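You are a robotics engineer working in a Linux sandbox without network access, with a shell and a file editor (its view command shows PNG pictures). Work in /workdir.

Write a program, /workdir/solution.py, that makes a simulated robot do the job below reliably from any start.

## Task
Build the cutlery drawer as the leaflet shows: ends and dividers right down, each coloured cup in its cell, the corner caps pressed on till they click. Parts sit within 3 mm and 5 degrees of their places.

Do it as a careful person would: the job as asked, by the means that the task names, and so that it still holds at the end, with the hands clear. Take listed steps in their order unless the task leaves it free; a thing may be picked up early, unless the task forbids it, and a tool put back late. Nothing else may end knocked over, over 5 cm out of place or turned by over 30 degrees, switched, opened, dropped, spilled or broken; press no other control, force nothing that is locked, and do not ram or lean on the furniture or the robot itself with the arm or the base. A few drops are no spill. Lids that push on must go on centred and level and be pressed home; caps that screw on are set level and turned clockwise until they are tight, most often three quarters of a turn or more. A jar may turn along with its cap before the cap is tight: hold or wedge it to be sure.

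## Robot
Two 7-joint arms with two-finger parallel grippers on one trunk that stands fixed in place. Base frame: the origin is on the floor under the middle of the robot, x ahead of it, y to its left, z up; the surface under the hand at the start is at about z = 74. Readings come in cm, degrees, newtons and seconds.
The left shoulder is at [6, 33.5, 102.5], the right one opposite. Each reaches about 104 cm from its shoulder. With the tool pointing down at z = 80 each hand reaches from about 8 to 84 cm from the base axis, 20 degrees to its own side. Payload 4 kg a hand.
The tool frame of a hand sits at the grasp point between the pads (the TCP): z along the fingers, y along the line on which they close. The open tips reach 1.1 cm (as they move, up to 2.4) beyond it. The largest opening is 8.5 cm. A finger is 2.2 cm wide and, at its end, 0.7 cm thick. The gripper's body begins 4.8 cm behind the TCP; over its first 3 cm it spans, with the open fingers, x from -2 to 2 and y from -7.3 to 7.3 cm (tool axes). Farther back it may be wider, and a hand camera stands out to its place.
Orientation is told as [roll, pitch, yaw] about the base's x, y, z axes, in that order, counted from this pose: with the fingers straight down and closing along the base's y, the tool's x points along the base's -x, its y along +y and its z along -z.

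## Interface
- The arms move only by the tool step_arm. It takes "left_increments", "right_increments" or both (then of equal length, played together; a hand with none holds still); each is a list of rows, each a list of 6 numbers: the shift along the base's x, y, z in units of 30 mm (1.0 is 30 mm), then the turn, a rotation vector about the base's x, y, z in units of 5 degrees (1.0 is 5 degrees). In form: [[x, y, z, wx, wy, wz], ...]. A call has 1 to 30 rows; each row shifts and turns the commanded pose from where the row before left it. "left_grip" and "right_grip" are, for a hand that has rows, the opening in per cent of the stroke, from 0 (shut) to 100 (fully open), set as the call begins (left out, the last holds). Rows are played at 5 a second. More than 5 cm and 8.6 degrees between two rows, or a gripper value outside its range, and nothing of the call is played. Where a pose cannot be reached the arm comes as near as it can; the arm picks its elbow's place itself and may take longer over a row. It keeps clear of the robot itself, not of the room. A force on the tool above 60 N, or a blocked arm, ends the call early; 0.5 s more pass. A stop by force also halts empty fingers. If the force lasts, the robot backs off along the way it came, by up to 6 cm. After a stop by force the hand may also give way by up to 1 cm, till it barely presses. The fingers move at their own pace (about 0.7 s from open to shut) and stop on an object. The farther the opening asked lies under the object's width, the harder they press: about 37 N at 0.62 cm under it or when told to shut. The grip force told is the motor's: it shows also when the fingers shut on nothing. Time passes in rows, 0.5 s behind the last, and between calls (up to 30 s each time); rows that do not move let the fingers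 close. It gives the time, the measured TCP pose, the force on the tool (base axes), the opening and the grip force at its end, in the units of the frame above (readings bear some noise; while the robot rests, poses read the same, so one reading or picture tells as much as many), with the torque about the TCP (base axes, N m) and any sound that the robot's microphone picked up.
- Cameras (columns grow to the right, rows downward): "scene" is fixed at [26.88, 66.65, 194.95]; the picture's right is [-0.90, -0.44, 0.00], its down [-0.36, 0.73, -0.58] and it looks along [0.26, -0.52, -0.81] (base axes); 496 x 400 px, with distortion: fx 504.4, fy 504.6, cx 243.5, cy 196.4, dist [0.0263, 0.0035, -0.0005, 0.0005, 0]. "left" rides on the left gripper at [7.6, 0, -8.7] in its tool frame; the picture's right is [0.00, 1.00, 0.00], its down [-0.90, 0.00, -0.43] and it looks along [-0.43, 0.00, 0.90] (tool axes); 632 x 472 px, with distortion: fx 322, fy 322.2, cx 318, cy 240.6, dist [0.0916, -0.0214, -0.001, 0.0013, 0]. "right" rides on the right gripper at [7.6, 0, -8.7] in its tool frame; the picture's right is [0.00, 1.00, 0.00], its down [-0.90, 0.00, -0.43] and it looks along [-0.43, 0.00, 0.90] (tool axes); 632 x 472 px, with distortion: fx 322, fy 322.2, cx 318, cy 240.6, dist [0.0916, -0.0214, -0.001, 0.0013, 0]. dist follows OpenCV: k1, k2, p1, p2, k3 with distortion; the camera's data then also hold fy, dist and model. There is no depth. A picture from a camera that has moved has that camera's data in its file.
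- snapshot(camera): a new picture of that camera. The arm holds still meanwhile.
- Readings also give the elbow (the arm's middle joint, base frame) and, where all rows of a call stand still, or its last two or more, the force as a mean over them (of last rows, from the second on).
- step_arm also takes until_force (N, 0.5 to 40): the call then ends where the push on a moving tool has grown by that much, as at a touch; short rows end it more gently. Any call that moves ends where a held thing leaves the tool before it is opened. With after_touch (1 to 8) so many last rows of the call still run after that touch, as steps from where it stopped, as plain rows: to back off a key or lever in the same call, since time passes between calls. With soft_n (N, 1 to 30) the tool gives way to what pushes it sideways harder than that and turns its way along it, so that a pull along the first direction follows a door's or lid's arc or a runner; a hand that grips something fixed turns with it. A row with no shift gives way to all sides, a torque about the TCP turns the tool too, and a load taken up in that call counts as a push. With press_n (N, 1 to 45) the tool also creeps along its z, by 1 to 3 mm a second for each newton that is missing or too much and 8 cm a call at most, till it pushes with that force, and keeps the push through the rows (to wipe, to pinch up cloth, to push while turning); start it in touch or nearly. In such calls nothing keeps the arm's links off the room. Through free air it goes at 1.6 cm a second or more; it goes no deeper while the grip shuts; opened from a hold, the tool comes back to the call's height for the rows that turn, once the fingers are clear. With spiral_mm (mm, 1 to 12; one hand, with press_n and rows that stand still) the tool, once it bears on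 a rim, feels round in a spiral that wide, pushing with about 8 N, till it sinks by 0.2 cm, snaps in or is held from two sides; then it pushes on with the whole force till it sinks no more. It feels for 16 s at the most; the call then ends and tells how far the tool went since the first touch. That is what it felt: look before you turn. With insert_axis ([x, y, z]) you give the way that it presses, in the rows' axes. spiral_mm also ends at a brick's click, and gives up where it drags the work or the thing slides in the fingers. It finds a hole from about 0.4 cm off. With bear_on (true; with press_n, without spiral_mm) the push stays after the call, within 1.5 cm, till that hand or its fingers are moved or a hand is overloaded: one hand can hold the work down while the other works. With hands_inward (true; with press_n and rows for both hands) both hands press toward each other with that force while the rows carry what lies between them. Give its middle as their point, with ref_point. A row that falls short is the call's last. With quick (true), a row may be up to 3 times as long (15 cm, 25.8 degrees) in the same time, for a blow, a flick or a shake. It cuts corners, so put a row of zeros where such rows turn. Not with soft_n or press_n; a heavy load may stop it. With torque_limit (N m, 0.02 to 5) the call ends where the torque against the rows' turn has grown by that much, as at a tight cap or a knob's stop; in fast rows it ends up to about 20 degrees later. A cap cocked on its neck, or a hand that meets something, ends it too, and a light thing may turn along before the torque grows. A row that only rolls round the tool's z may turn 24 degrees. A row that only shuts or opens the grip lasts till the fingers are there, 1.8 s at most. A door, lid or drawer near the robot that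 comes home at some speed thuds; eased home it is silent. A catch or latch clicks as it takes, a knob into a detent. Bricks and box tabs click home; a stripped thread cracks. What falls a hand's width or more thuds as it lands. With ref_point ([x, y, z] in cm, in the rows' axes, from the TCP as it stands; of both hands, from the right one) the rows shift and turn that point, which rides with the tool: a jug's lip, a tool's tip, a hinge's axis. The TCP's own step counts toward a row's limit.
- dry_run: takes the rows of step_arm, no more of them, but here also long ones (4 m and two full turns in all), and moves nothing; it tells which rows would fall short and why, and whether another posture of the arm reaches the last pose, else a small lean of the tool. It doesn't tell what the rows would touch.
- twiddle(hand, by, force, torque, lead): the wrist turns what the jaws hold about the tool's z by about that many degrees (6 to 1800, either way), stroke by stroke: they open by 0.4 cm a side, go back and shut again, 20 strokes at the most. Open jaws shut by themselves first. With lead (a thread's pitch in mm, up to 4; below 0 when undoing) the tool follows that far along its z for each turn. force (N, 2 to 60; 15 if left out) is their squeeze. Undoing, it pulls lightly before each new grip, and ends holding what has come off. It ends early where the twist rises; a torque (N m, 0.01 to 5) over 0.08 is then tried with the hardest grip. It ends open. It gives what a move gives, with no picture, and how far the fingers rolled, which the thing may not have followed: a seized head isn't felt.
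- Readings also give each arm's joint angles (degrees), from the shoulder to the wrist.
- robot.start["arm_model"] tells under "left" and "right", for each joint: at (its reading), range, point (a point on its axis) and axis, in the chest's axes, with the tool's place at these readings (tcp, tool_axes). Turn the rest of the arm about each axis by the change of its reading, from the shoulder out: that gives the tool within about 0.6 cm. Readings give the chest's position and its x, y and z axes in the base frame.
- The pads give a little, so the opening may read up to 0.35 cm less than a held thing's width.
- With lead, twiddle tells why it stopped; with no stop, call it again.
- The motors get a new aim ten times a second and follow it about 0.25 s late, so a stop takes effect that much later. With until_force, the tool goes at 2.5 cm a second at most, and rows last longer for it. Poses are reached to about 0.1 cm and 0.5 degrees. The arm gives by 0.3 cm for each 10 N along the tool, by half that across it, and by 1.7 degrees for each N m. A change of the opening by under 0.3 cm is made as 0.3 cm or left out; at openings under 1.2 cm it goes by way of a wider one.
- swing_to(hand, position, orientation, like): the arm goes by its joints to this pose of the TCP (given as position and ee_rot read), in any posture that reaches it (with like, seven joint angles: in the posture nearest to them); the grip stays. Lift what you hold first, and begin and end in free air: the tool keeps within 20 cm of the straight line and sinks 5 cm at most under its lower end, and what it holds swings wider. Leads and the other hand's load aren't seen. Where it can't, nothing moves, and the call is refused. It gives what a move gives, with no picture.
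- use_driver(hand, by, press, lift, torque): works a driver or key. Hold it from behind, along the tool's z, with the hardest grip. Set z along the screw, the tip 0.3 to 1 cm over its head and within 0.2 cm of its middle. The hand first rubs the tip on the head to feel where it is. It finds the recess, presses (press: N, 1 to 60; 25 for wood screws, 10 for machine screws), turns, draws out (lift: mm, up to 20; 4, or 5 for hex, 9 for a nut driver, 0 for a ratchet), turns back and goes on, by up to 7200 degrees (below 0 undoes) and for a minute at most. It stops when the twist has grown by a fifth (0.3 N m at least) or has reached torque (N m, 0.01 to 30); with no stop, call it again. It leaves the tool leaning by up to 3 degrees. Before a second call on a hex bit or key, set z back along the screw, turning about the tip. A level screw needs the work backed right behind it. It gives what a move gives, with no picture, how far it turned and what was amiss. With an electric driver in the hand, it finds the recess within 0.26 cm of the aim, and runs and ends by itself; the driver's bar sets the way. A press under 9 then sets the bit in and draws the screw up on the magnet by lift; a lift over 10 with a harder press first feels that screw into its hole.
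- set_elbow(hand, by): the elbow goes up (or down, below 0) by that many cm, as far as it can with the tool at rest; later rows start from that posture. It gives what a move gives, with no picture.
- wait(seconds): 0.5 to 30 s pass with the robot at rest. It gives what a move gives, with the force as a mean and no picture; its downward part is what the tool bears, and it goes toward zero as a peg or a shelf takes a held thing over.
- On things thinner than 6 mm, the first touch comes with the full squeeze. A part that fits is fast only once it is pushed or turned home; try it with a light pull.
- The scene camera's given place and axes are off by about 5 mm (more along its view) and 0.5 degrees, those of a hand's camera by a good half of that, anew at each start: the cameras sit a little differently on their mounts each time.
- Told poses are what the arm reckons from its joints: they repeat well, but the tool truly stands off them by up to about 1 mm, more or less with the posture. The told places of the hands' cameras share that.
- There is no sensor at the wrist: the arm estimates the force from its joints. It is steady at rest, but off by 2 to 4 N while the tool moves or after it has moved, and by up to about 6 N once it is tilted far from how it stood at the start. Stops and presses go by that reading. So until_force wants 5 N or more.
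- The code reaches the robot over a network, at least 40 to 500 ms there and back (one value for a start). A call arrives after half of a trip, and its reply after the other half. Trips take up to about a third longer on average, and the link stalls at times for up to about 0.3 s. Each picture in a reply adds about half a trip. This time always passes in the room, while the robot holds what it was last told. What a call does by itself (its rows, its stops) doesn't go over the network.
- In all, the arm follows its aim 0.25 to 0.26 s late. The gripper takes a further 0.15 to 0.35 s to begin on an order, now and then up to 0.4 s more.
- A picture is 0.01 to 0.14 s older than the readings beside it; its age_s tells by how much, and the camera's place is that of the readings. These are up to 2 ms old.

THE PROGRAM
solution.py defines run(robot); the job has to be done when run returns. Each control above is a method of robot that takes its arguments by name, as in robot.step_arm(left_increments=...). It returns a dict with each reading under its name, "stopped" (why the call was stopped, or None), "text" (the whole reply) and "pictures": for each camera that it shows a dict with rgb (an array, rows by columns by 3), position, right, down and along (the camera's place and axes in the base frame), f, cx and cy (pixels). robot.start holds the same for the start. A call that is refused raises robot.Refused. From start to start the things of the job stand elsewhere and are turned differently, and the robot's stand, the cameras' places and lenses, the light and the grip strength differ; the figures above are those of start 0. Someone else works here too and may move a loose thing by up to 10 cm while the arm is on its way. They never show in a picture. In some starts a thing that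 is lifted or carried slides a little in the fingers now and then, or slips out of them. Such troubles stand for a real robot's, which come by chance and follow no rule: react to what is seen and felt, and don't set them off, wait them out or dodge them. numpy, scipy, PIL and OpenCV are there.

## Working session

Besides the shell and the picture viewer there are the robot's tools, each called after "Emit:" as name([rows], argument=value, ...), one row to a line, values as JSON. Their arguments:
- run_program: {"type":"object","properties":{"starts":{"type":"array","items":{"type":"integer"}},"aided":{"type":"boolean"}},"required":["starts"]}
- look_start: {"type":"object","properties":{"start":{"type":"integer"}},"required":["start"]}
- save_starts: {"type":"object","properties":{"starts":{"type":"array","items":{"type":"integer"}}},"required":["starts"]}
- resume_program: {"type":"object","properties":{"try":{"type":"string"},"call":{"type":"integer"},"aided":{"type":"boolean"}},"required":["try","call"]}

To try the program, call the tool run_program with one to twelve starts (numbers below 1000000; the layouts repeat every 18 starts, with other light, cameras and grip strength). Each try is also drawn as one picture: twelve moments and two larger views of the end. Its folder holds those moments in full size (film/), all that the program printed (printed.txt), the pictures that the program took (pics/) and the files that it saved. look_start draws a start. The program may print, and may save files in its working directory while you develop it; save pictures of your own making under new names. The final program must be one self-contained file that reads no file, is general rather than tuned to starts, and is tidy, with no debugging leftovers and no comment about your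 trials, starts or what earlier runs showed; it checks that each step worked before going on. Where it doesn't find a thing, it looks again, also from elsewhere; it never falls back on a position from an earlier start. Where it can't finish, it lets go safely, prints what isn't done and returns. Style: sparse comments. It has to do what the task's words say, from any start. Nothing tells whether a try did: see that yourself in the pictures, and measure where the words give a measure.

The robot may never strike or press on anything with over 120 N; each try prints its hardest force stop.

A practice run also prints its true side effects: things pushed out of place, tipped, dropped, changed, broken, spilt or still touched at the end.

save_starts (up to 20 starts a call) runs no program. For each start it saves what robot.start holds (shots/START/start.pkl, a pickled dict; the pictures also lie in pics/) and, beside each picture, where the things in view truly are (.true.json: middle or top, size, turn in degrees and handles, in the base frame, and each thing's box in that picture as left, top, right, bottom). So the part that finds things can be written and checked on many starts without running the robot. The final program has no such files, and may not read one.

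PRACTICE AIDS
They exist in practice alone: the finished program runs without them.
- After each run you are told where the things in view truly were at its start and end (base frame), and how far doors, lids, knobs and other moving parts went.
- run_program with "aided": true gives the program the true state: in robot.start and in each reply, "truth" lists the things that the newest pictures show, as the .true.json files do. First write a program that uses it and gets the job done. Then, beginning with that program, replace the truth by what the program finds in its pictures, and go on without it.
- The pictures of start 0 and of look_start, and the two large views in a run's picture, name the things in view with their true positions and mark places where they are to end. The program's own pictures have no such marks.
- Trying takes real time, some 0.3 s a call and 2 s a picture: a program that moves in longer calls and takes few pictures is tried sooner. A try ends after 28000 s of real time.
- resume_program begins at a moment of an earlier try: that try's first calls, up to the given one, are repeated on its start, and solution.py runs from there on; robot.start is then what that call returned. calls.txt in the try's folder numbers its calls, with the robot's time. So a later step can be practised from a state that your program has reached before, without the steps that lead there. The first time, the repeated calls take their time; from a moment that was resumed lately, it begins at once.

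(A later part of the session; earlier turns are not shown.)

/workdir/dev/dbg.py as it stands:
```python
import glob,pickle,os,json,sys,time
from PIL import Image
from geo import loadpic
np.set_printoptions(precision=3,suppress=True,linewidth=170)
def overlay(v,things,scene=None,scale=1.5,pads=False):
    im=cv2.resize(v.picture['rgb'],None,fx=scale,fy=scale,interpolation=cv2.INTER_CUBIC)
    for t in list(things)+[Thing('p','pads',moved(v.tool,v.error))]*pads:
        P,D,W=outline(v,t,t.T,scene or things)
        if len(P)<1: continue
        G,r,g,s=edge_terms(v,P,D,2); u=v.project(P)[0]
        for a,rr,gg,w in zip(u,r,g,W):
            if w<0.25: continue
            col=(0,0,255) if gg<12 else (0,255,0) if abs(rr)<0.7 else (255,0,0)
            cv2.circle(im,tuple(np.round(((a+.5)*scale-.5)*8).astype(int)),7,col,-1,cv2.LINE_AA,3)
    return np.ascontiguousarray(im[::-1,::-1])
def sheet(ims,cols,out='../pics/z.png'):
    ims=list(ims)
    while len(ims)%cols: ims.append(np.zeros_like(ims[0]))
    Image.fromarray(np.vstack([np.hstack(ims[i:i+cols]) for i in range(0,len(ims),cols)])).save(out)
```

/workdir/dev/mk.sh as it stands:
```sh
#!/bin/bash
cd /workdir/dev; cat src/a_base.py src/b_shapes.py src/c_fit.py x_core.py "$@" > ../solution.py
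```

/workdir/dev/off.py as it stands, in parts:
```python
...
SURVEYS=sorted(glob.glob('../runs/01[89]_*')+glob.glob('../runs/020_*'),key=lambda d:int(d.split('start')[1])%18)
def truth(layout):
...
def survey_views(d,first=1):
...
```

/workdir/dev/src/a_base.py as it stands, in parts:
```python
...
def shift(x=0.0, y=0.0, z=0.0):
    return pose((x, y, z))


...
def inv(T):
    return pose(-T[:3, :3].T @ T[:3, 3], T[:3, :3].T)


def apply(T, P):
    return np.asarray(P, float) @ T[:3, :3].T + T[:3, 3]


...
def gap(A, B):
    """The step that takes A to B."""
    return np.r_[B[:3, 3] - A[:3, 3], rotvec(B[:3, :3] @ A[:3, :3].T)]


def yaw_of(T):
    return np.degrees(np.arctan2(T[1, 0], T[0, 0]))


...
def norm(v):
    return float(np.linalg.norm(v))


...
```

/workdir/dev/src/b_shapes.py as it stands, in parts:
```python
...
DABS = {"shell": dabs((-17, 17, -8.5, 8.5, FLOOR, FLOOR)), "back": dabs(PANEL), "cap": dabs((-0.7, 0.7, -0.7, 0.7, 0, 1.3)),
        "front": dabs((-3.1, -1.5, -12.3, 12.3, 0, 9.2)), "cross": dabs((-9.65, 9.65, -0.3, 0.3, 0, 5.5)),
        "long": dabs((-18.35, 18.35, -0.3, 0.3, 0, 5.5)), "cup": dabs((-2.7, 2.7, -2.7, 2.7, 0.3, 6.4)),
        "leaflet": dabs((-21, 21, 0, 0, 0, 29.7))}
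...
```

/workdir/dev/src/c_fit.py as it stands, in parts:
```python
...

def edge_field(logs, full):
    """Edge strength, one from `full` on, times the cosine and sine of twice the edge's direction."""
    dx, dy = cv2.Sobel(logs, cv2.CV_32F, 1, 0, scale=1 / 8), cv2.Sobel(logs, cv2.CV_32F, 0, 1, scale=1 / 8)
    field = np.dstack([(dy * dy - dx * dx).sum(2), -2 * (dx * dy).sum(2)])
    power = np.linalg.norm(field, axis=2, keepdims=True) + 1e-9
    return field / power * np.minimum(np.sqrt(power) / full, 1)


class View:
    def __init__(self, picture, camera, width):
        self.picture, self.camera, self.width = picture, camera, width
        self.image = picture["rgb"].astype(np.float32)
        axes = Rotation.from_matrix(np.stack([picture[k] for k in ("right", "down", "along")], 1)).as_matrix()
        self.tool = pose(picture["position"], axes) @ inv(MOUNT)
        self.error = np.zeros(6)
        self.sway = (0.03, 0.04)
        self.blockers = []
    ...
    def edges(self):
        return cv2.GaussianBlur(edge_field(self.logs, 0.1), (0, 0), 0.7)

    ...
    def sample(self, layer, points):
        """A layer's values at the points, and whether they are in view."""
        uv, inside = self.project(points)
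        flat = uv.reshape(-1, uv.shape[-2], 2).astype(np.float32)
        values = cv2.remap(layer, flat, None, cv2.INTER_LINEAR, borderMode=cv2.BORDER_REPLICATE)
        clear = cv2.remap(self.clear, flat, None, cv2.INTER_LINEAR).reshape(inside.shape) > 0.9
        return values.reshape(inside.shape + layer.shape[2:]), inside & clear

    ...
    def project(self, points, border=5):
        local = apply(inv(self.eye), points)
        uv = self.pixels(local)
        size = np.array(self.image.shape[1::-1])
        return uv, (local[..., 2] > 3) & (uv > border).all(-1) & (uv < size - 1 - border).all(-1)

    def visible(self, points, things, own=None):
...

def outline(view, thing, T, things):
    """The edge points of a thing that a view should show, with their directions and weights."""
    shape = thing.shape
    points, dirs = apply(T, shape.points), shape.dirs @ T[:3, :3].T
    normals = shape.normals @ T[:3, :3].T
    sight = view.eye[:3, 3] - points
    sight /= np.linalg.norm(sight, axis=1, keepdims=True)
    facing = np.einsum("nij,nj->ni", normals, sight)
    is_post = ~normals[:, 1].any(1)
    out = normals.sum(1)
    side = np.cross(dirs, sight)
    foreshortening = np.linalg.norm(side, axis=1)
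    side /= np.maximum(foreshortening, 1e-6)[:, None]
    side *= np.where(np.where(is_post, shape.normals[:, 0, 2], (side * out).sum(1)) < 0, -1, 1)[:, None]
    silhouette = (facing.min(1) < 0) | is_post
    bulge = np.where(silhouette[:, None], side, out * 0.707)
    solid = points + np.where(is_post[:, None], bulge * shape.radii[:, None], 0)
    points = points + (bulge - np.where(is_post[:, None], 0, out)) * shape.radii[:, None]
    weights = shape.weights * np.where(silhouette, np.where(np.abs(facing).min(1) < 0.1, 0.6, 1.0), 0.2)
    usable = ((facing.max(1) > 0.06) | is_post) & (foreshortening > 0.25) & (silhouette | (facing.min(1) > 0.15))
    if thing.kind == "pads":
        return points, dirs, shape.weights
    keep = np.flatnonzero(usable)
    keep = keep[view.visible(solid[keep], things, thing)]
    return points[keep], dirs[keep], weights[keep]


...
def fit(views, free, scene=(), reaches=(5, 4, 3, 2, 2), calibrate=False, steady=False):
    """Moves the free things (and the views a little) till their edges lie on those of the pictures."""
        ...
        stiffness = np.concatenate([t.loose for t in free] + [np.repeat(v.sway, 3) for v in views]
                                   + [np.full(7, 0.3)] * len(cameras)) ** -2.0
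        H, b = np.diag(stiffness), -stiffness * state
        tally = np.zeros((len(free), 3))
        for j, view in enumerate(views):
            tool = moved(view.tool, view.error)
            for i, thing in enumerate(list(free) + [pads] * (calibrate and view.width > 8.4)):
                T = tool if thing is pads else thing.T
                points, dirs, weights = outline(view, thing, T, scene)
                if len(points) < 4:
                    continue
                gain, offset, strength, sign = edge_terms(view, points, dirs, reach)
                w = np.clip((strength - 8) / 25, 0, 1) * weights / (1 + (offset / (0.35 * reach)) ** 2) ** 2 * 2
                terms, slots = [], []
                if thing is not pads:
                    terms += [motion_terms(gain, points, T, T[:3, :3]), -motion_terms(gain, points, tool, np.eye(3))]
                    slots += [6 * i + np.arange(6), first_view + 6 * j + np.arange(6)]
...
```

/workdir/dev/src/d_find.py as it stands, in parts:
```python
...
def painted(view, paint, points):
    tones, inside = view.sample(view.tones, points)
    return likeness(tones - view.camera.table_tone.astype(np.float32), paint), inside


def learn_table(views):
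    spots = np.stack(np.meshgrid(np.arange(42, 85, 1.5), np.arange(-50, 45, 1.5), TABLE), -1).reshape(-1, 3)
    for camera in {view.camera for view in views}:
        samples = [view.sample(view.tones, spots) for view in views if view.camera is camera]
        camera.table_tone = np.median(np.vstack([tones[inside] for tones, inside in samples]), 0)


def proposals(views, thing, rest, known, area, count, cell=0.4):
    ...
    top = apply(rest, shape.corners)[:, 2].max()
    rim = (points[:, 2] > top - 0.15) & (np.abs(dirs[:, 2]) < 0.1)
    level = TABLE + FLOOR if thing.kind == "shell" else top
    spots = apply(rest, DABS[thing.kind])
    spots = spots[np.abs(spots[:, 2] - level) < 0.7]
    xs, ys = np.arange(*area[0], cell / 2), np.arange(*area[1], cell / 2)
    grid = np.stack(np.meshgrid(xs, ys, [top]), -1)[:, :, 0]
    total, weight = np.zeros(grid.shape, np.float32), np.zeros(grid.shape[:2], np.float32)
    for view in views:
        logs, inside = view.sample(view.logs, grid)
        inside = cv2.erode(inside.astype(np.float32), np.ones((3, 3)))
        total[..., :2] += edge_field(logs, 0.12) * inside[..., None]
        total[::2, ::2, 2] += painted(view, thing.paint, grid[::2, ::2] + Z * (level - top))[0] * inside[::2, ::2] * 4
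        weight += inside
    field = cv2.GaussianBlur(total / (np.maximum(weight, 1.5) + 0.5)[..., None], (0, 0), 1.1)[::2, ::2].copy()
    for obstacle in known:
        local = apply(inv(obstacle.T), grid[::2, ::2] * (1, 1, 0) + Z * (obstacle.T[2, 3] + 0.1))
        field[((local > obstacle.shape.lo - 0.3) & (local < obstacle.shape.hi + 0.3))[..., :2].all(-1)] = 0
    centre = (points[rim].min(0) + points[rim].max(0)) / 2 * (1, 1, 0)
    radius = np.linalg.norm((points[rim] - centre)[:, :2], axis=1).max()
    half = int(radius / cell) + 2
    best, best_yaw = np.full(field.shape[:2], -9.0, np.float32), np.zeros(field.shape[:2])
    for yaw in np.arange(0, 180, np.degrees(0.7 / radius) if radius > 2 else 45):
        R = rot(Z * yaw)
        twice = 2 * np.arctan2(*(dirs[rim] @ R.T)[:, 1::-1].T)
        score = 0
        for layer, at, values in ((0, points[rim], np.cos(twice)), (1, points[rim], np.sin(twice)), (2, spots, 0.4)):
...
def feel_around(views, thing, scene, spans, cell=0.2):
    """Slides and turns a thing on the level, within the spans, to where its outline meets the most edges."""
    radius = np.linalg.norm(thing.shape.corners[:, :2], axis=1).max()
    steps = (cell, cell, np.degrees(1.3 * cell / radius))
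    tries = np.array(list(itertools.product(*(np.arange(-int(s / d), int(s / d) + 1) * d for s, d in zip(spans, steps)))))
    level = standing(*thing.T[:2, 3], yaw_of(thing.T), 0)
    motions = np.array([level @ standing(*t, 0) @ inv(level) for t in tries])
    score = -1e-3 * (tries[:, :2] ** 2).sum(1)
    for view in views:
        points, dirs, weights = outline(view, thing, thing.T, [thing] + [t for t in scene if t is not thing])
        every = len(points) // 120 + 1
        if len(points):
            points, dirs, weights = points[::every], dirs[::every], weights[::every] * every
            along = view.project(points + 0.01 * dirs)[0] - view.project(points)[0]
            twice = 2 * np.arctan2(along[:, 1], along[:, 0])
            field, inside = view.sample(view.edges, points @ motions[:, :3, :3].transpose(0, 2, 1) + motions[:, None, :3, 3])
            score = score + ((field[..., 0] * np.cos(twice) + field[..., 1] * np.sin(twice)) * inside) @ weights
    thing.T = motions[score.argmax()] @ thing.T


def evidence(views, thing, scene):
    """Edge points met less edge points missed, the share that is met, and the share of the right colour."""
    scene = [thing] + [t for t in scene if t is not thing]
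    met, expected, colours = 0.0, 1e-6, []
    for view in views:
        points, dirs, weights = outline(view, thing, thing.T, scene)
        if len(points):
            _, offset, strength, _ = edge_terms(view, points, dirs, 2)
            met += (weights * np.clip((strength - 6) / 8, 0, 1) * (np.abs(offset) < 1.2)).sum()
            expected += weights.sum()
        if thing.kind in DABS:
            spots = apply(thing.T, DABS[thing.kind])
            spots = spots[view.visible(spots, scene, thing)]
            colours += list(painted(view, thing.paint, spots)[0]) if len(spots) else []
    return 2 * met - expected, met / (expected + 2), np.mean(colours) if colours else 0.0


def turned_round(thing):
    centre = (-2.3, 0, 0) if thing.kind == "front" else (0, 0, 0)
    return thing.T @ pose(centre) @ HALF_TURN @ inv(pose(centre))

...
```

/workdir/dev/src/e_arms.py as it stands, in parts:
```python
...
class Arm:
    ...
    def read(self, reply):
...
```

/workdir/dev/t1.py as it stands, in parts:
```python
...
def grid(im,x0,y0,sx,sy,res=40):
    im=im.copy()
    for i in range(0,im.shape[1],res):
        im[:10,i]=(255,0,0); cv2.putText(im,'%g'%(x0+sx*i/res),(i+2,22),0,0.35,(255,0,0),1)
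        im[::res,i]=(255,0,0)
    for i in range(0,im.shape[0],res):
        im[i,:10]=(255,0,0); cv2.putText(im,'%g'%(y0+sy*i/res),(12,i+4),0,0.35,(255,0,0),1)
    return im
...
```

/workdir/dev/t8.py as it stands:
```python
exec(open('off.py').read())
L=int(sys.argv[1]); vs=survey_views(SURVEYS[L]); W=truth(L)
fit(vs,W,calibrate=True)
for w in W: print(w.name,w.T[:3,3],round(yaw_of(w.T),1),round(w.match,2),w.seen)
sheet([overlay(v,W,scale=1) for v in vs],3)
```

```bash
cd /workdir/dev; python3 - <<'E'
s=open('src/c_fit.py').read()
s=s.replace('''def outline(view, thing, T, things):
    """The edge points of a thing that a view should show, with their directions and weights."""''','''def outline(view, thing, T, things, inner=0.9):
    """The edge points of a thing that a view should show, with their directions and weights."""''')
s=s.replace("0.6, 1.0), 0.2)","0.6, 1.0), inner)")
s=s.replace("points, dirs, weights = outline(view, thing, T, scene)","points, dirs, weights = outline(view, thing, T, scene, 0.2)")
open('src/c_fit.py','w').write(s)
E
(python3 t7.py "range(0,18,2)" > /tmp/a.txt 2>&1 &  python3 t7.py "range(1,18,2)" > /tmp/b.txt 2>&1; wait); cat /tmp/a.txt /tmp/b.txt | cut -d'|' -f1
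```

```text
0 she 0.65/652 fro 0.87/768 tea 0.78 yel 0.82 red 0.64 lon 0.92/72 lon 0.62/15 !!0.6,-2 cro 0.76 cro 0.87 bac 0.91/132 cap 0.94 cap 0.96 cap 0.97 cap 0.95 
2 she 0.69/570 fro 0.74/646 tea 0.63 yel 0.73 red 0.72 lon 0.81/94 lon 0.77/79 cro 0.71 cro 0.87 bac 0.95/200 cap 0.87 cap 0.76 cap 0.48 !!38.8,-0 cap 0.93 
4 she 0.88/750 fro 0.86/941 tea 0.81 yel 0.80 red 0.85 lon 0.84/86 lon 0.83/97 cro 0.77 cro 0.84 bac 0.94/236 cap 0.89 cap 0.97 cap 0.91 cap 0.53 !!42.3,0 
6 she 0.77/615 fro 0.93/790 tea 0.62 yel 0.85 red 0.73 lon 0.92/59 lon 0.90/79 cro 0.82 cro 0.88 bac 0.95/244 cap 0.93 cap 0.92 cap 0.95 cap 0.97 
8 she 0.89/569 fro 0.89/1019 tea 0.82 yel 0.85 red 0.79 lon 0.92/76 lon 0.90/77 cro 0.81 cro 0.83 bac 0.95/115 cap 0.96 cap 0.98 cap 0.94 cap 0.93 
10 she 0.64/435 fro 0.91/844 tea 0.82 yel 0.87 red 0.76 lon 0.84/67 lon 0.47/24 !!1.0,180 cro 0.79 !!44.1,-83 cro 0.79 bac 0.92/172 cap 0.90 cap 0.95 cap 0.98 cap 0.97 
12 she 0.69/453 fro 0.93/672 tea 0.82 yel 0.92 red 0.76 lon 0.87/72 lon 0.83/86 cro 0.86 cro 0.85 bac 0.95/148 cap 0.93 cap 0.97 cap 0.98 cap 0.91 
14 she 0.90/657 fro 0.93/809 tea 0.77 yel 0.89 red 0.76 lon 0.89/88 lon 0.60/3 !!0.6,-0 cro 0.91 cro 0.82 bac 0.91/213 cap 0.98 cap 0.98 cap 0.93 cap 0.94 
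16 she 0.74/518 fro 0.84/1022 tea 0.72 yel 0.85 red 0.75 lon 0.63/43 lon 0.38/6 !!1.6,-180 cro 0.82 cro 0.84 bac 0.95/107 cap 0.96 cap 0.91 cap 0.97 cap 0.93 
1 she 0.68/506 fro 0.88/798 tea 0.74 yel 0.81 red 0.67 lon 0.85/106 lon 0.84/118 cro 0.73 cro 0.75 bac 0.86/158 cap 0.83 cap 0.84 cap 0.98 cap 0.96 
3 she 0.82/710 fro 0.94/1210 tea 0.73 yel 0.84 red 0.84 lon 0.89/100 lon 0.92/125 cro 0.90 cro 0.92 bac 0.97/161 cap 0.98 cap 0.94 cap 0.95 cap 0.94 
5 she 0.92/575 fro 0.95/939 tea 0.78 yel 0.81 red 0.80 lon 0.91/79 lon 0.87/82 cro 0.78 cro 0.90 bac 0.94/97 cap 0.95 cap 0.93 cap 0.97 cap 0.53 !!44.9,-0 
7 she 0.89/568 fro 0.95/563 tea 0.78 !!0.2,-3 yel 0.82 red 0.76 lon 0.83/94 lon 0.87/100 cro 0.79 cro 0.87 bac 0.91/184 cap 0.91 cap 0.94 cap 0.94 cap 0.49 !!47.3,0 
9 she 0.74/536 fro 0.91/893 tea 0.74 yel 0.75 red 0.70 lon 0.55/1 !!0.8,-0 lon 0.50/17 !!0.8,-0 cro 0.86 cro 0.76 bac 0.93/214 cap 0.95 cap 0.98 cap 0.95 cap 0.96 !!long stand 0.8 
11 she 0.70/366 fro 0.89/722 tea 0.78 !!0.1,-3 yel 0.75 red 0.58 lon 0.83/50 lon 0.58/3 !!1.0,-0 cro 0.70 cro 0.78 bac 0.89/219 cap 0.95 cap 0.98 cap 0.94 cap 0.96 
13 she 0.80/688 fro 0.87/1294 tea 0.75 yel 0.78 red 0.68 lon 0.90/79 lon 0.78/33 cro 0.68 cro 0.85 bac 0.94/146 cap 0.93 cap 0.94 cap 0.97 cap 0.92 
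15 she 0.87/421 fro 0.94/1123 tea 0.74 yel 0.88 red 0.79 lon 0.92/53 lon 0.64/29 !!0.5,180 cro 0.76 cro 0.85 bac 0.93/196 cap 0.91 cap 0.97 cap 0.96 cap 0.96 
17 she 0.82/523 fro 0.93/1193 tea 0.80 yel 0.86 red 0.85 lon 0.94/69 lon 0.96/121 cro 0.76 cro 0.89 bac 0.95/211 cap 0.94 cap 0.96 cap 0.95 cap 0.50 !!38.3,-0 
```

```bash
cd /workdir/dev; python3 t7.py [4,9] d | cut -c1-110 | grep -A5 -E "peaks (cap|long)" | head -60; python3 t8.py 4 | grep -E "cap|long"
```

```text
   peaks long [0.839 0.768 0.763 0.749]
      [ 35.244 -17.463  74.504] -91.28 0.84 0.88 0.84
   peaks long [0.768 0.749 0.726 0.597]
      [ 39.762 -17.559  74.506] -91.26 0.83 0.93 0.83
   peaks cross [0.806 0.805 0.649 0.6  ]
      [ 58.776 -54.925  74.498] 14.26 0.77 0.87 0.77
   peaks cross [0.805 0.649 0.6   0.564]
      [ 57.674 -50.586  74.505] 14.25 0.84 0.83 0.84
--
   peaks cap [0.663 0.605 0.549 0.539]
      [ 45.39  -40.599  74.001] 44.52 0.89 0.97 0.89
   peaks cap [0.605 0.549 0.539 0.527]
      [ 36.751 -42.24   74.   ] 44.9 0.97 0.92 0.97
   peaks cap [0.549 0.539 0.527 0.521]
      [33.387  3.999 74.002] 44.93 0.91 1.0 0.91
   peaks cap [0.539 0.527 0.521 0.475]
      [ 83.597 -20.739  74.006] 44.99 0.4 0.91 0.4
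      [ 86.166 -22.391  74.003] 45.03 0.5 0.91 0.5
      [ 83.751 -22.806  74.004] 44.9 0.53 0.92 0.53
      [ 83.441 -17.728  74.005] 44.94 0.38 0.93 0.38
4 she 0.88/750 fro 0.86/941 tea 0.81 yel 0.80 red 0.85 lon 0.84/86 lon 0.83/97 cro 0.77 cro 0.84 bac 0.94/236 
--
   peaks long [1.039 1.024 0.704 0.451]
      [53.94  -3.802 74.511] -86.77 0.55 0.72 0.55
      [49.403 -4.111 74.497] -86.69 0.5 0.72 0.5
      [51.713 -4.116 74.505] -76.56 0.31 0.43 0.24
      [61.495 -3.708 74.5  ] -79.46 0.51 0.07 0.0
   peaks long [1.024 0.615 0.574 0.572]
      [49.403 -4.111 74.497] -86.69 0.5 0.72 0.5
      [54.342 -5.983 74.496] -87.52 0.32 0.4 0.0
      [53.739 -3.555 74.498] -85.17 0.32 0.89 0.0
      [53.855 -1.36  74.499] 93.86 0.24 0.38 0.0
   peaks cross [0.818 0.774 0.601 0.593]
--
   peaks cap [0.892 0.88  0.763 0.691]
      [ 54.859 -38.556  73.995] 45.08 0.95 1.0 0.95
   peaks cap [0.88  0.763 0.691 0.49 ]
      [ 46.677 -39.826  73.994] 45.21 0.98 1.0 0.98
   peaks cap [0.763 0.691 0.49  0.482]
      [53.077 17.021 74.009] 44.46 0.95 1.0 0.95
   peaks cap [0.691 0.49  0.482 0.478]
      [48.952 36.288 74.   ] 45.1 0.96 1.0 0.96
9 she 0.74/536 fro 0.91/893 tea 0.74 yel 0.75 red 0.70 lon 0.55/1 !!0.8,-0 lon 0.50/17 !!0.8,-0 cro 0.86 cro 0
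long [ 35.256 -17.471  74.504] -91.2 0.9 356
long [ 39.769 -17.565  74.505] -91.2 0.85 399
cap [39.477 13.786 74.001] -29.1 1.0 61
cap [33.355  3.998 73.998] 58.9 1.0 54
cap [ 45.414 -40.619  74.   ] -69.1 0.92 113
cap [ 36.767 -42.261  73.999] 135.0 1.0 89
long stand [ 37.586 -17.356  73.992] -91.3 0.52 421
```

View /workdir/pics/z.png

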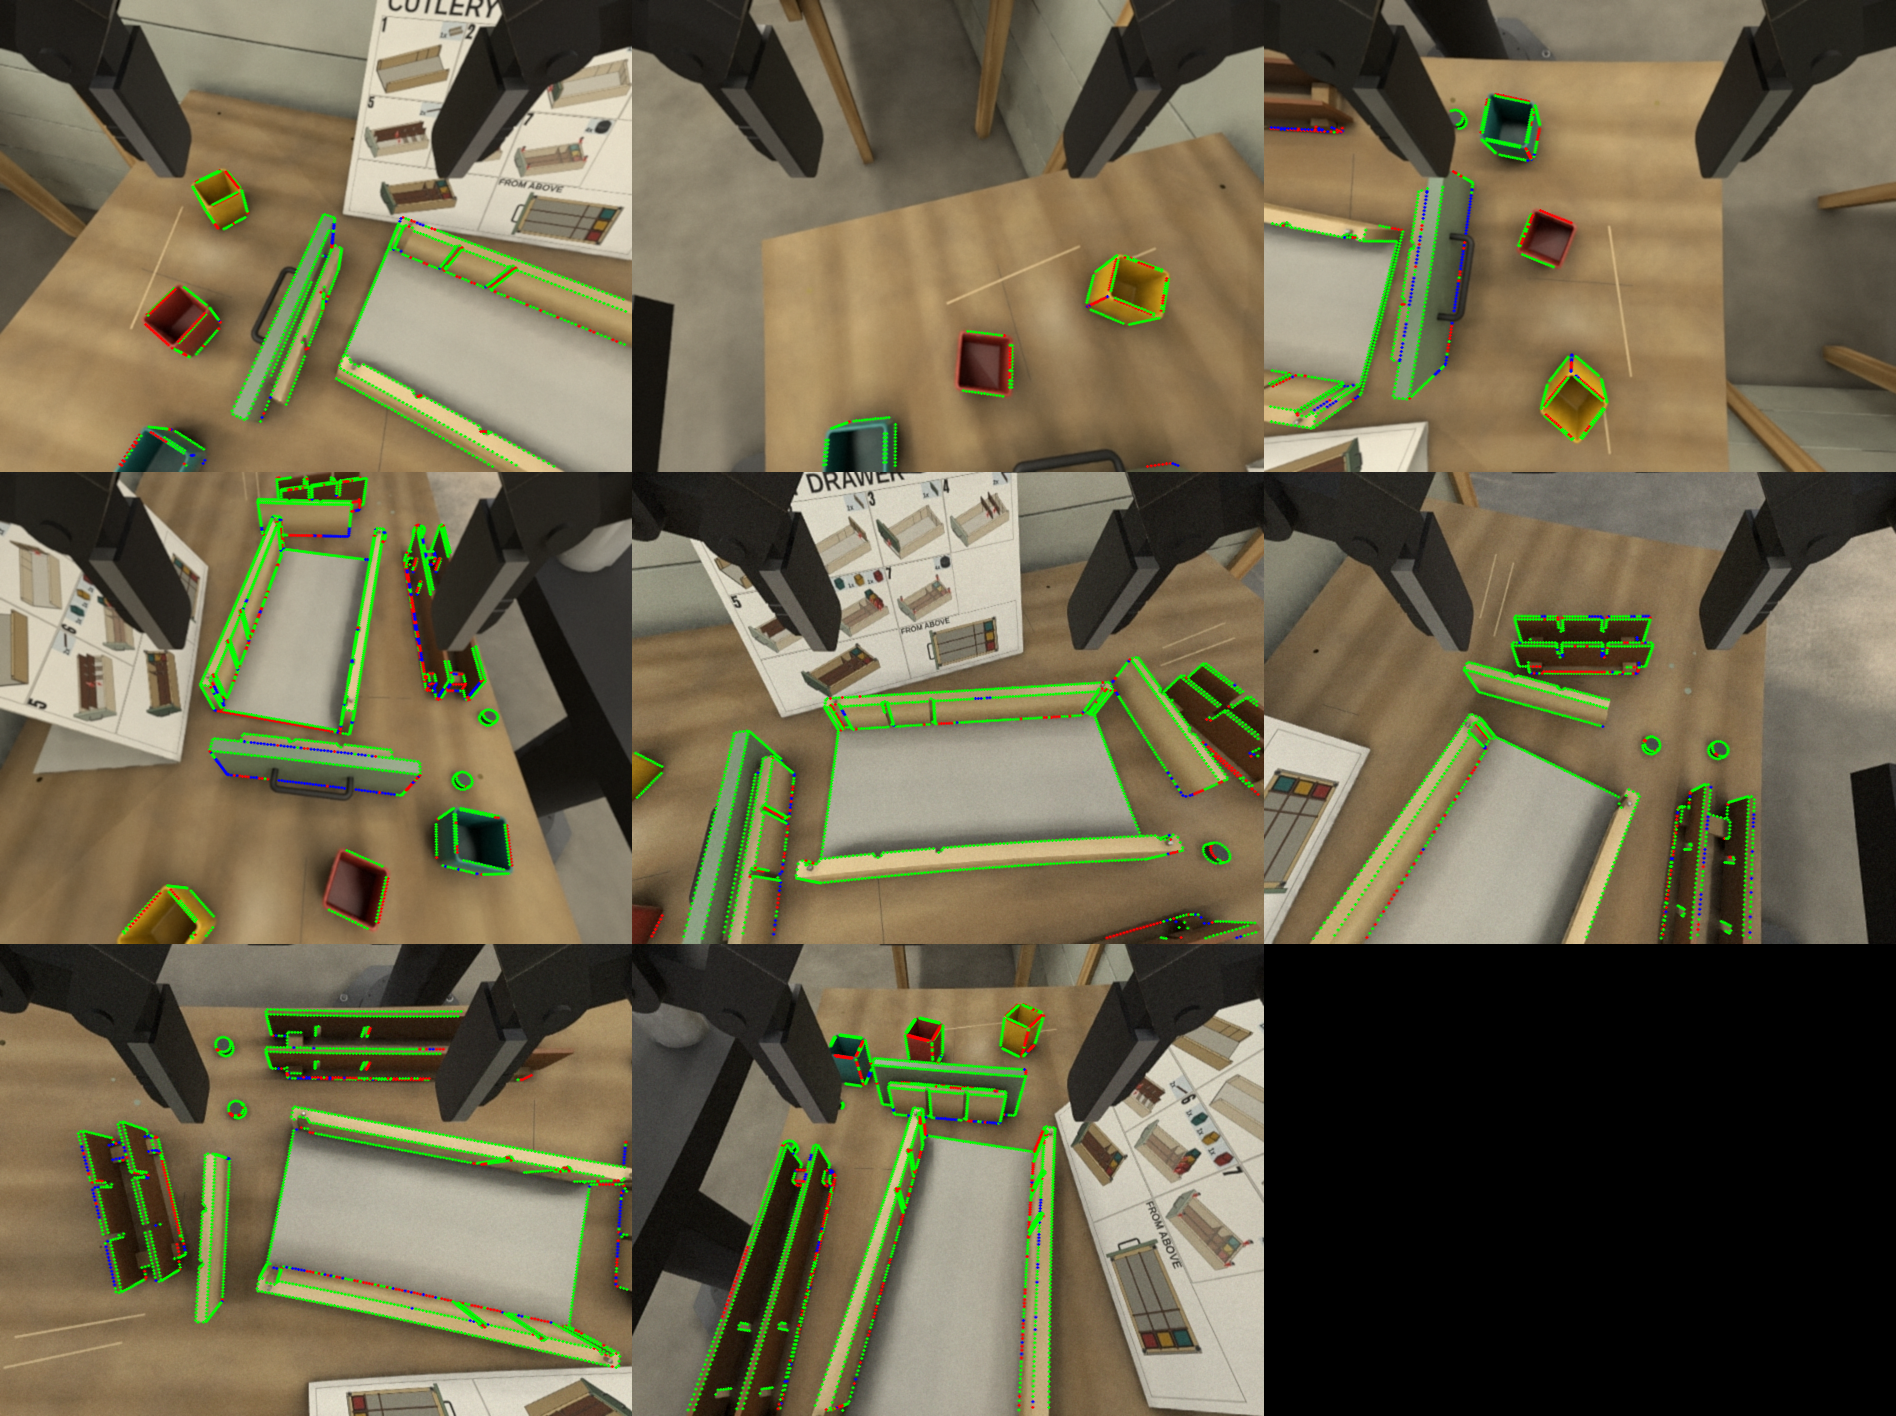

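```bash
cd /workdir/dev; cat > t9.py <<'E'
exec(open('off.py').read())
L=9; vs=survey_views(SURVEYS[L]); W=truth(L); learn_table(vs)
sh=[w for w in W if w.kind=='shell']
fit(vs,sh,calibrate=True)
for w in W:
    if w.kind=='long':
        T=w.T; print(T[:3,3],yaw_of(T))
        for dy in (-1,-.8,-.6,-.3,0,.3,.6,.8,1):
            w.T=T@shift(y=dy); print(dy,np.round(evidence(vs,w,sh),2),end=' ')
        w.T=T@shift(y=0.5); feel_around(vs,w,sh,(1,.8,2)); print(gap(T,w.T)); w.T=T
E
python3 t9.py
```

```text
[49.  -4.8 74.5] -87.0
-1 [-659.06    0.17    0.44] -0.8 [-300.42    0.35    0.54] -0.6 [-371.99    0.32    0.6 ] -0.3 [-229.62    0.38    0.83] 0 [374.64   0.68   0.95] 0.3 [-232.26    0.38    0.85] 0.6 [-240.94    0.38    0.65] 0.8 [-233.02    0.38    0.51] 1 [-203.09    0.4     0.35] [ 0.541 -0.773  0.     0.     0.     0.812]
[53.5 -4.5 74.5] -87.0
-1 [-618.03    0.19    0.34] -0.8 [-422.44    0.29    0.51] -0.6 [-437.85    0.28    0.61] -0.3 [-322.62    0.34    0.89] 0 [253.58   0.62   0.97] 0.3 [-204.97    0.4     0.85] 0.6 [70.53  0.53  0.65] 0.8 [-423.28    0.29    0.58] 1 [-200.43    0.41    0.45] [ 0.478  0.426  0.     0.     0.    -0.   ]
```

```bash
cd /workdir/dev; cat >> t9.py <<'E'
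ims=[]
w=[w for w in W if w.kind=='long'][0]
for v in vs:
    points,dirs,weights=outline(v,w,w.T,[w]+sh)
    if len(points)<10: continue
    along = v.project(points + 0.01 * dirs)[0] - v.project(points)[0]
    twice = 2 * np.arctan2(along[:, 1], along[:, 0]); row=[]
    for dy in np.arange(-1,1.01,.2):
        f,ins=v.sample(v.edges,points+w.T[:3,1]*dy)
        row.append(((f[...,0]*np.cos(twice)+f[...,1]*np.sin(twice))*ins)@weights)
    print(len(points),np.round(row))
    ims.append(overlay(v,[w],[w]+sh,scale=1)); ims.append(np.repeat((np.linalg.norm(v.edges,axis=2)*255).astype(np.uint8)[::-1,::-1,None],3,2))
sheet(ims[:6],2)
E
python3 t9.py | tail -7
```

```text
49 [ 5. 16. 12.  8. 26. 21. 13. 20. 22. 21. 13.]
145 [ 43.  48.  41.  44.  74.  84.  91. 103.  98.  85.  91.]
337 [107. 122. 136. 163. 194. 207. 220. 203. 184. 164. 133.]
70 [ 8. 28. 27. 11. 33. 36. 24. 31. 33. 30. 15.]
12 [ 2.  2.  1. -0.  1.  4.  2.  5.  7.  3.  1.]
166 [ 54.  64.  60.  63.  73.  69.  62.  97. 111. 101. 111.]
322 [ 99. 101. 112. 123. 178. 210. 197. 204. 203. 169. 154.]
```

View /workdir/pics/z.png

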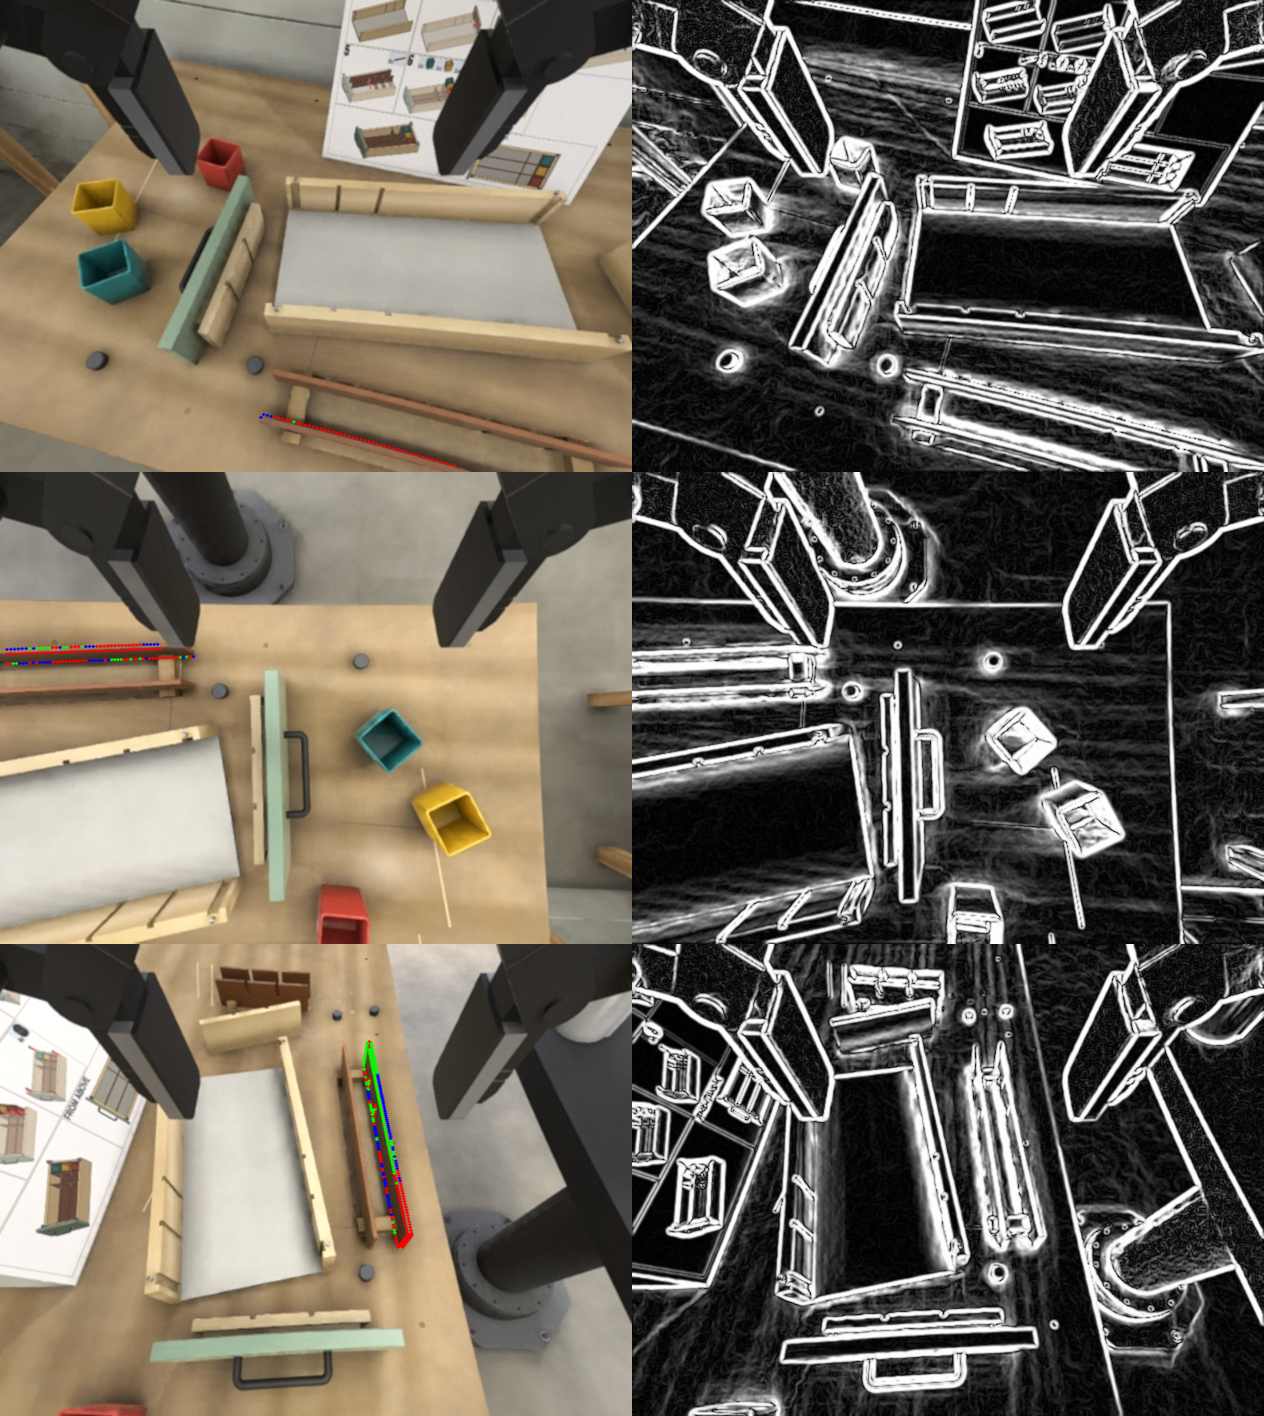

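```bash
cd /workdir/dev; python3 - <<'E'
s=open('src/c_fit.py').read()
a=s.index('def edge_field'); b=s.index('class View:')
s=s[:a]+'''def edge_field(logs, full):
    """Sharp edges, one from `full` on, times the cosine and sine of twice their direction."""
    dx, dy = cv2.Sobel(logs, cv2.CV_32F, 1, 0, scale=1 / 8), cv2.Sobel(logs, cv2.CV_32F, 0, 1, scale=1 / 8)
    field = np.dstack([(dy * dy - dx * dx).sum(2), -2 * (dx * dy).sum(2)])
    power = np.linalg.norm(field, axis=2) + 1e-9
    ridge = np.sqrt(power) - 0.9 * cv2.GaussianBlur(np.sqrt(power), (0, 0), 1.3)
    return field * (np.clip(ridge / full, 0, 1) / power)[..., None]


'''+s[b:]
s=s.replace("edge_field(self.logs, 0.1), (0, 0), 0.7","edge_field(self.logs, 0.025), (0, 0), 0.7")
open('src/c_fit.py','w').write(s)
s=open('src/d_find.py').read()
s=s.replace("edge_field(logs, 0.12)","edge_field(logs, 0.04)")
a=s.index('    for view in views:\n        points, dirs, weights = outline(view, thing, thing.T, [thing]'); b=s.index('    thing.T = motions[')
s=s[:a]+'''    scene = [thing] + [t for t in scene if t is not thing]

    def spread(points):
        return points @ motions[:, :3, :3].transpose(0, 2, 1) + motions[:, None, :3, 3]

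    for view in views:
        points, dirs, weights = outline(view, thing, thing.T, scene)
        spots = apply(thing.T, DABS[thing.kind])
        spots = spots[view.visible(spots, scene, thing)]
        every = len(points) // 100 + 1
        if len(points) and len(spots):
            points, dirs, weights = points[::every], dirs[::every], weights[::every] * every
            along = view.project(points + 0.01 * dirs)[0] - view.project(points)[0]
            twice = 2 * np.arctan2(along[:, 1], along[:, 0])
            field, inside = view.sample(view.edges, spread(points))
            score = score + ((field[..., 0] * np.cos(twice) + field[..., 1] * np.sin(twice)) * inside) @ weights
            score = score + 0.3 * weights.sum() * painted(view, thing.paint, spread(spots[::len(spots) // 40 + 1]))[0].mean(1)
'''+s[b:]
s=s.replace('''        local = apply(inv(obstacle.T), grid[::2, ::2] * (1, 1, 0) + Z * (obstacle.T[2, 3] + 0.1))
        field[((local > obstacle.shape.lo - 0.3) & (local < obstacle.shape.hi + 0.3))[..., :2].all(-1)] = 0
''','''        if "stand" not in obstacle.kind:
            footprint = (apply(obstacle.T, obstacle.shape.corners)[:, :2] - (xs[0], ys[0])) / cell
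            cv2.fillConvexPoly(field, cv2.convexHull(np.round(footprint).astype(np.int32)), (0, 0, 0))
''')
open('src/d_find.py','w').write(s)
E
(python3 t7.py "range(0,18,2)" > /tmp/a.txt 2>&1 &  python3 t7.py "range(1,18,2)" > /tmp/b.txt 2>&1; wait); cat /tmp/a.txt /tmp/b.txt | cut -d'|' -f1
```

```text
0 she 0.65/640 fro 0.87/770 tea 0.80 yel 0.81 red 0.67 lon 0.92/73 lon 0.84/48 cro 0.87 cro 0.81 bac 0.91/136 cap 0.94 cap 0.94 cap 0.95 cap 0.95 
2 she 0.69/474 fro 0.75/708 tea 0.66 yel 0.72 red 0.75 lon 0.80/88 lon 0.77/77 cro 0.88 cro 0.84 bac 0.96/204 cap 0.89 cap 0.77 cap 0.51 !!38.8,-0 cap 0.93 
4 she 0.88/750 fro 0.86/941 tea 0.82 yel 0.80 red 0.84 lon 0.83/98 lon 0.84/88 cro 0.84 cro 0.87 bac 0.94/236 cap 0.89 cap 0.97 cap 0.91 cap 0.56 !!44.6,-0 
6 she 0.77/615 fro 0.93/790 tea 0.62 !!0.3,4 yel 0.86 red 0.73 lon 0.92/59 lon 0.90/79 cro 0.82 cro 0.88 bac 0.95/244 cap 0.93 cap 0.93 cap 0.97 cap 0.95 
8 she 0.89/569 fro 0.89/1019 tea 0.81 yel 0.85 red 0.78 lon 0.75/27 !!0.9,0 lon 0.74/8 !!1.2,-180 cro 0.81 cro 0.83 bac 0.95/115 cap 0.96 cap 0.98 cap 0.94 cap 0.93 !!long stand 0.9 
10 she 0.64/435 fro 0.91/844 tea 0.70 yel 0.66 red 0.73 lon 0.84/66 lon 0.83/59 cro 0.85 cro 0.84 bac 0.92/172 cap 0.98 cap 0.93 cap 0.95 cap 0.97 
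12 she 0.69/453 fro 0.93/672 tea 0.81 yel 0.92 red 0.76 lon 0.87/68 lon 0.76/65 !!0.4,-0 cro 0.86 cro 0.85 bac 0.95/148 cap 0.97 cap 0.93 cap 0.98 cap 0.91 
14 she 0.90/657 fro 0.93/808 tea 0.77 yel 0.89 red 0.71 lon 0.89/80 lon 0.88/167 cro 0.91 cro 0.81 bac 0.91/213 cap 0.98 cap 0.98 cap 0.94 cap 0.93 
16 she 0.74/490 fro 0.84/1012 tea 0.72 yel 0.84 red 0.78 lon 0.80/95 lon 0.83/118 cro 0.84 cro 0.85 bac 0.95/106 cap 0.96 cap 0.91 cap 0.97 cap 0.94 
1 she 0.68/506 fro 0.88/798 tea 0.74 yel 0.82 red 0.67 lon 0.79/25 !!0.4,0 lon 0.85/113 cro 0.73 cro 0.75 bac 0.86/158 cap 0.83 cap 0.83 cap 0.95 cap 0.98 
3 she 0.82/716 fro 0.93/1200 tea 0.72 !!0.1,3 yel 0.86 red 0.84 lon 0.92/134 lon 0.89/103 cro 0.90 cro 0.92 bac 0.97/161 cap 0.98 cap 0.94 cap 0.95 cap 0.94 
5 she 0.92/574 fro 0.95/939 tea 0.77 yel 0.81 red 0.80 lon 0.91/76 lon 0.87/81 cro 0.90 cro 0.87 bac 0.94/99 cap 0.95 cap 0.93 cap 0.97 cap 0.53 !!44.9,-0 
7 she 0.89/568 fro 0.95/563 tea 0.78 !!0.2,-3 yel 0.83 red 0.71 lon 0.83/94 lon 0.85/81 cro 0.87 cro 0.82 bac 0.91/184 cap 0.91 cap 0.94 cap 0.94 cap 0.49 !!47.3,0 
9 she 0.74/519 fro 0.91/891 tea 0.76 !!0.1,-4 yel 0.74 red 0.71 lon 0.84/59 lon 0.79/88 cro 0.86 cro 0.76 bac 0.93/212 cap 0.95 cap 0.98 cap 0.97 cap 0.96 
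11 she 0.70/366 fro 0.89/722 tea 0.77 !!0.1,-3 yel 0.75 red 0.73 lon 0.83/50 lon 0.72/34 cro 0.78 cro 0.76 bac 0.89/220 cap 0.95 cap 0.98 cap 0.94 cap 0.96 
13 she 0.80/688 fro 0.87/1294 tea 0.71 yel 0.78 red 0.73 lon 0.90/77 lon 0.82/80 cro 0.85 cro 0.76 bac 0.94/145 cap 0.97 cap 0.94 cap 0.93 cap 0.92 
15 she 0.87/418 fro 0.94/1128 tea 0.82 yel 0.87 red 0.80 lon 0.92/53 lon 0.88/76 cro 0.76 cro 0.85 bac 0.94/196 cap 0.91 cap 0.97 cap 0.96 cap 0.95 
17 she 0.82/523 fro 0.93/1193 tea 0.80 yel 0.81 red 0.77 lon 0.94/71 lon 0.96/126 cro 0.89 cro 0.94 bac 0.95/211 cap 0.96 cap 0.94 cap 0.95 cap 0.42 !!35.8,-0 
```

```bash
cd /workdir/dev; cat > t10.py <<'E'
exec(open('off.py').read())
ims=[]
for L in (2,9,0):
    vs=survey_views(SURVEYS[L]); known,lf,errs=pickle.load(open(f'/tmp/found{L}.pkl','rb'))
    vs[0].camera.error,vs[-1].camera.error=errs
    for i in (0,4,7): ims.append(overlay(vs[i],[lf],known+[lf],scale=1))
sheet(ims,3)
E
python3 t10.py
```

```text
(no output)
```

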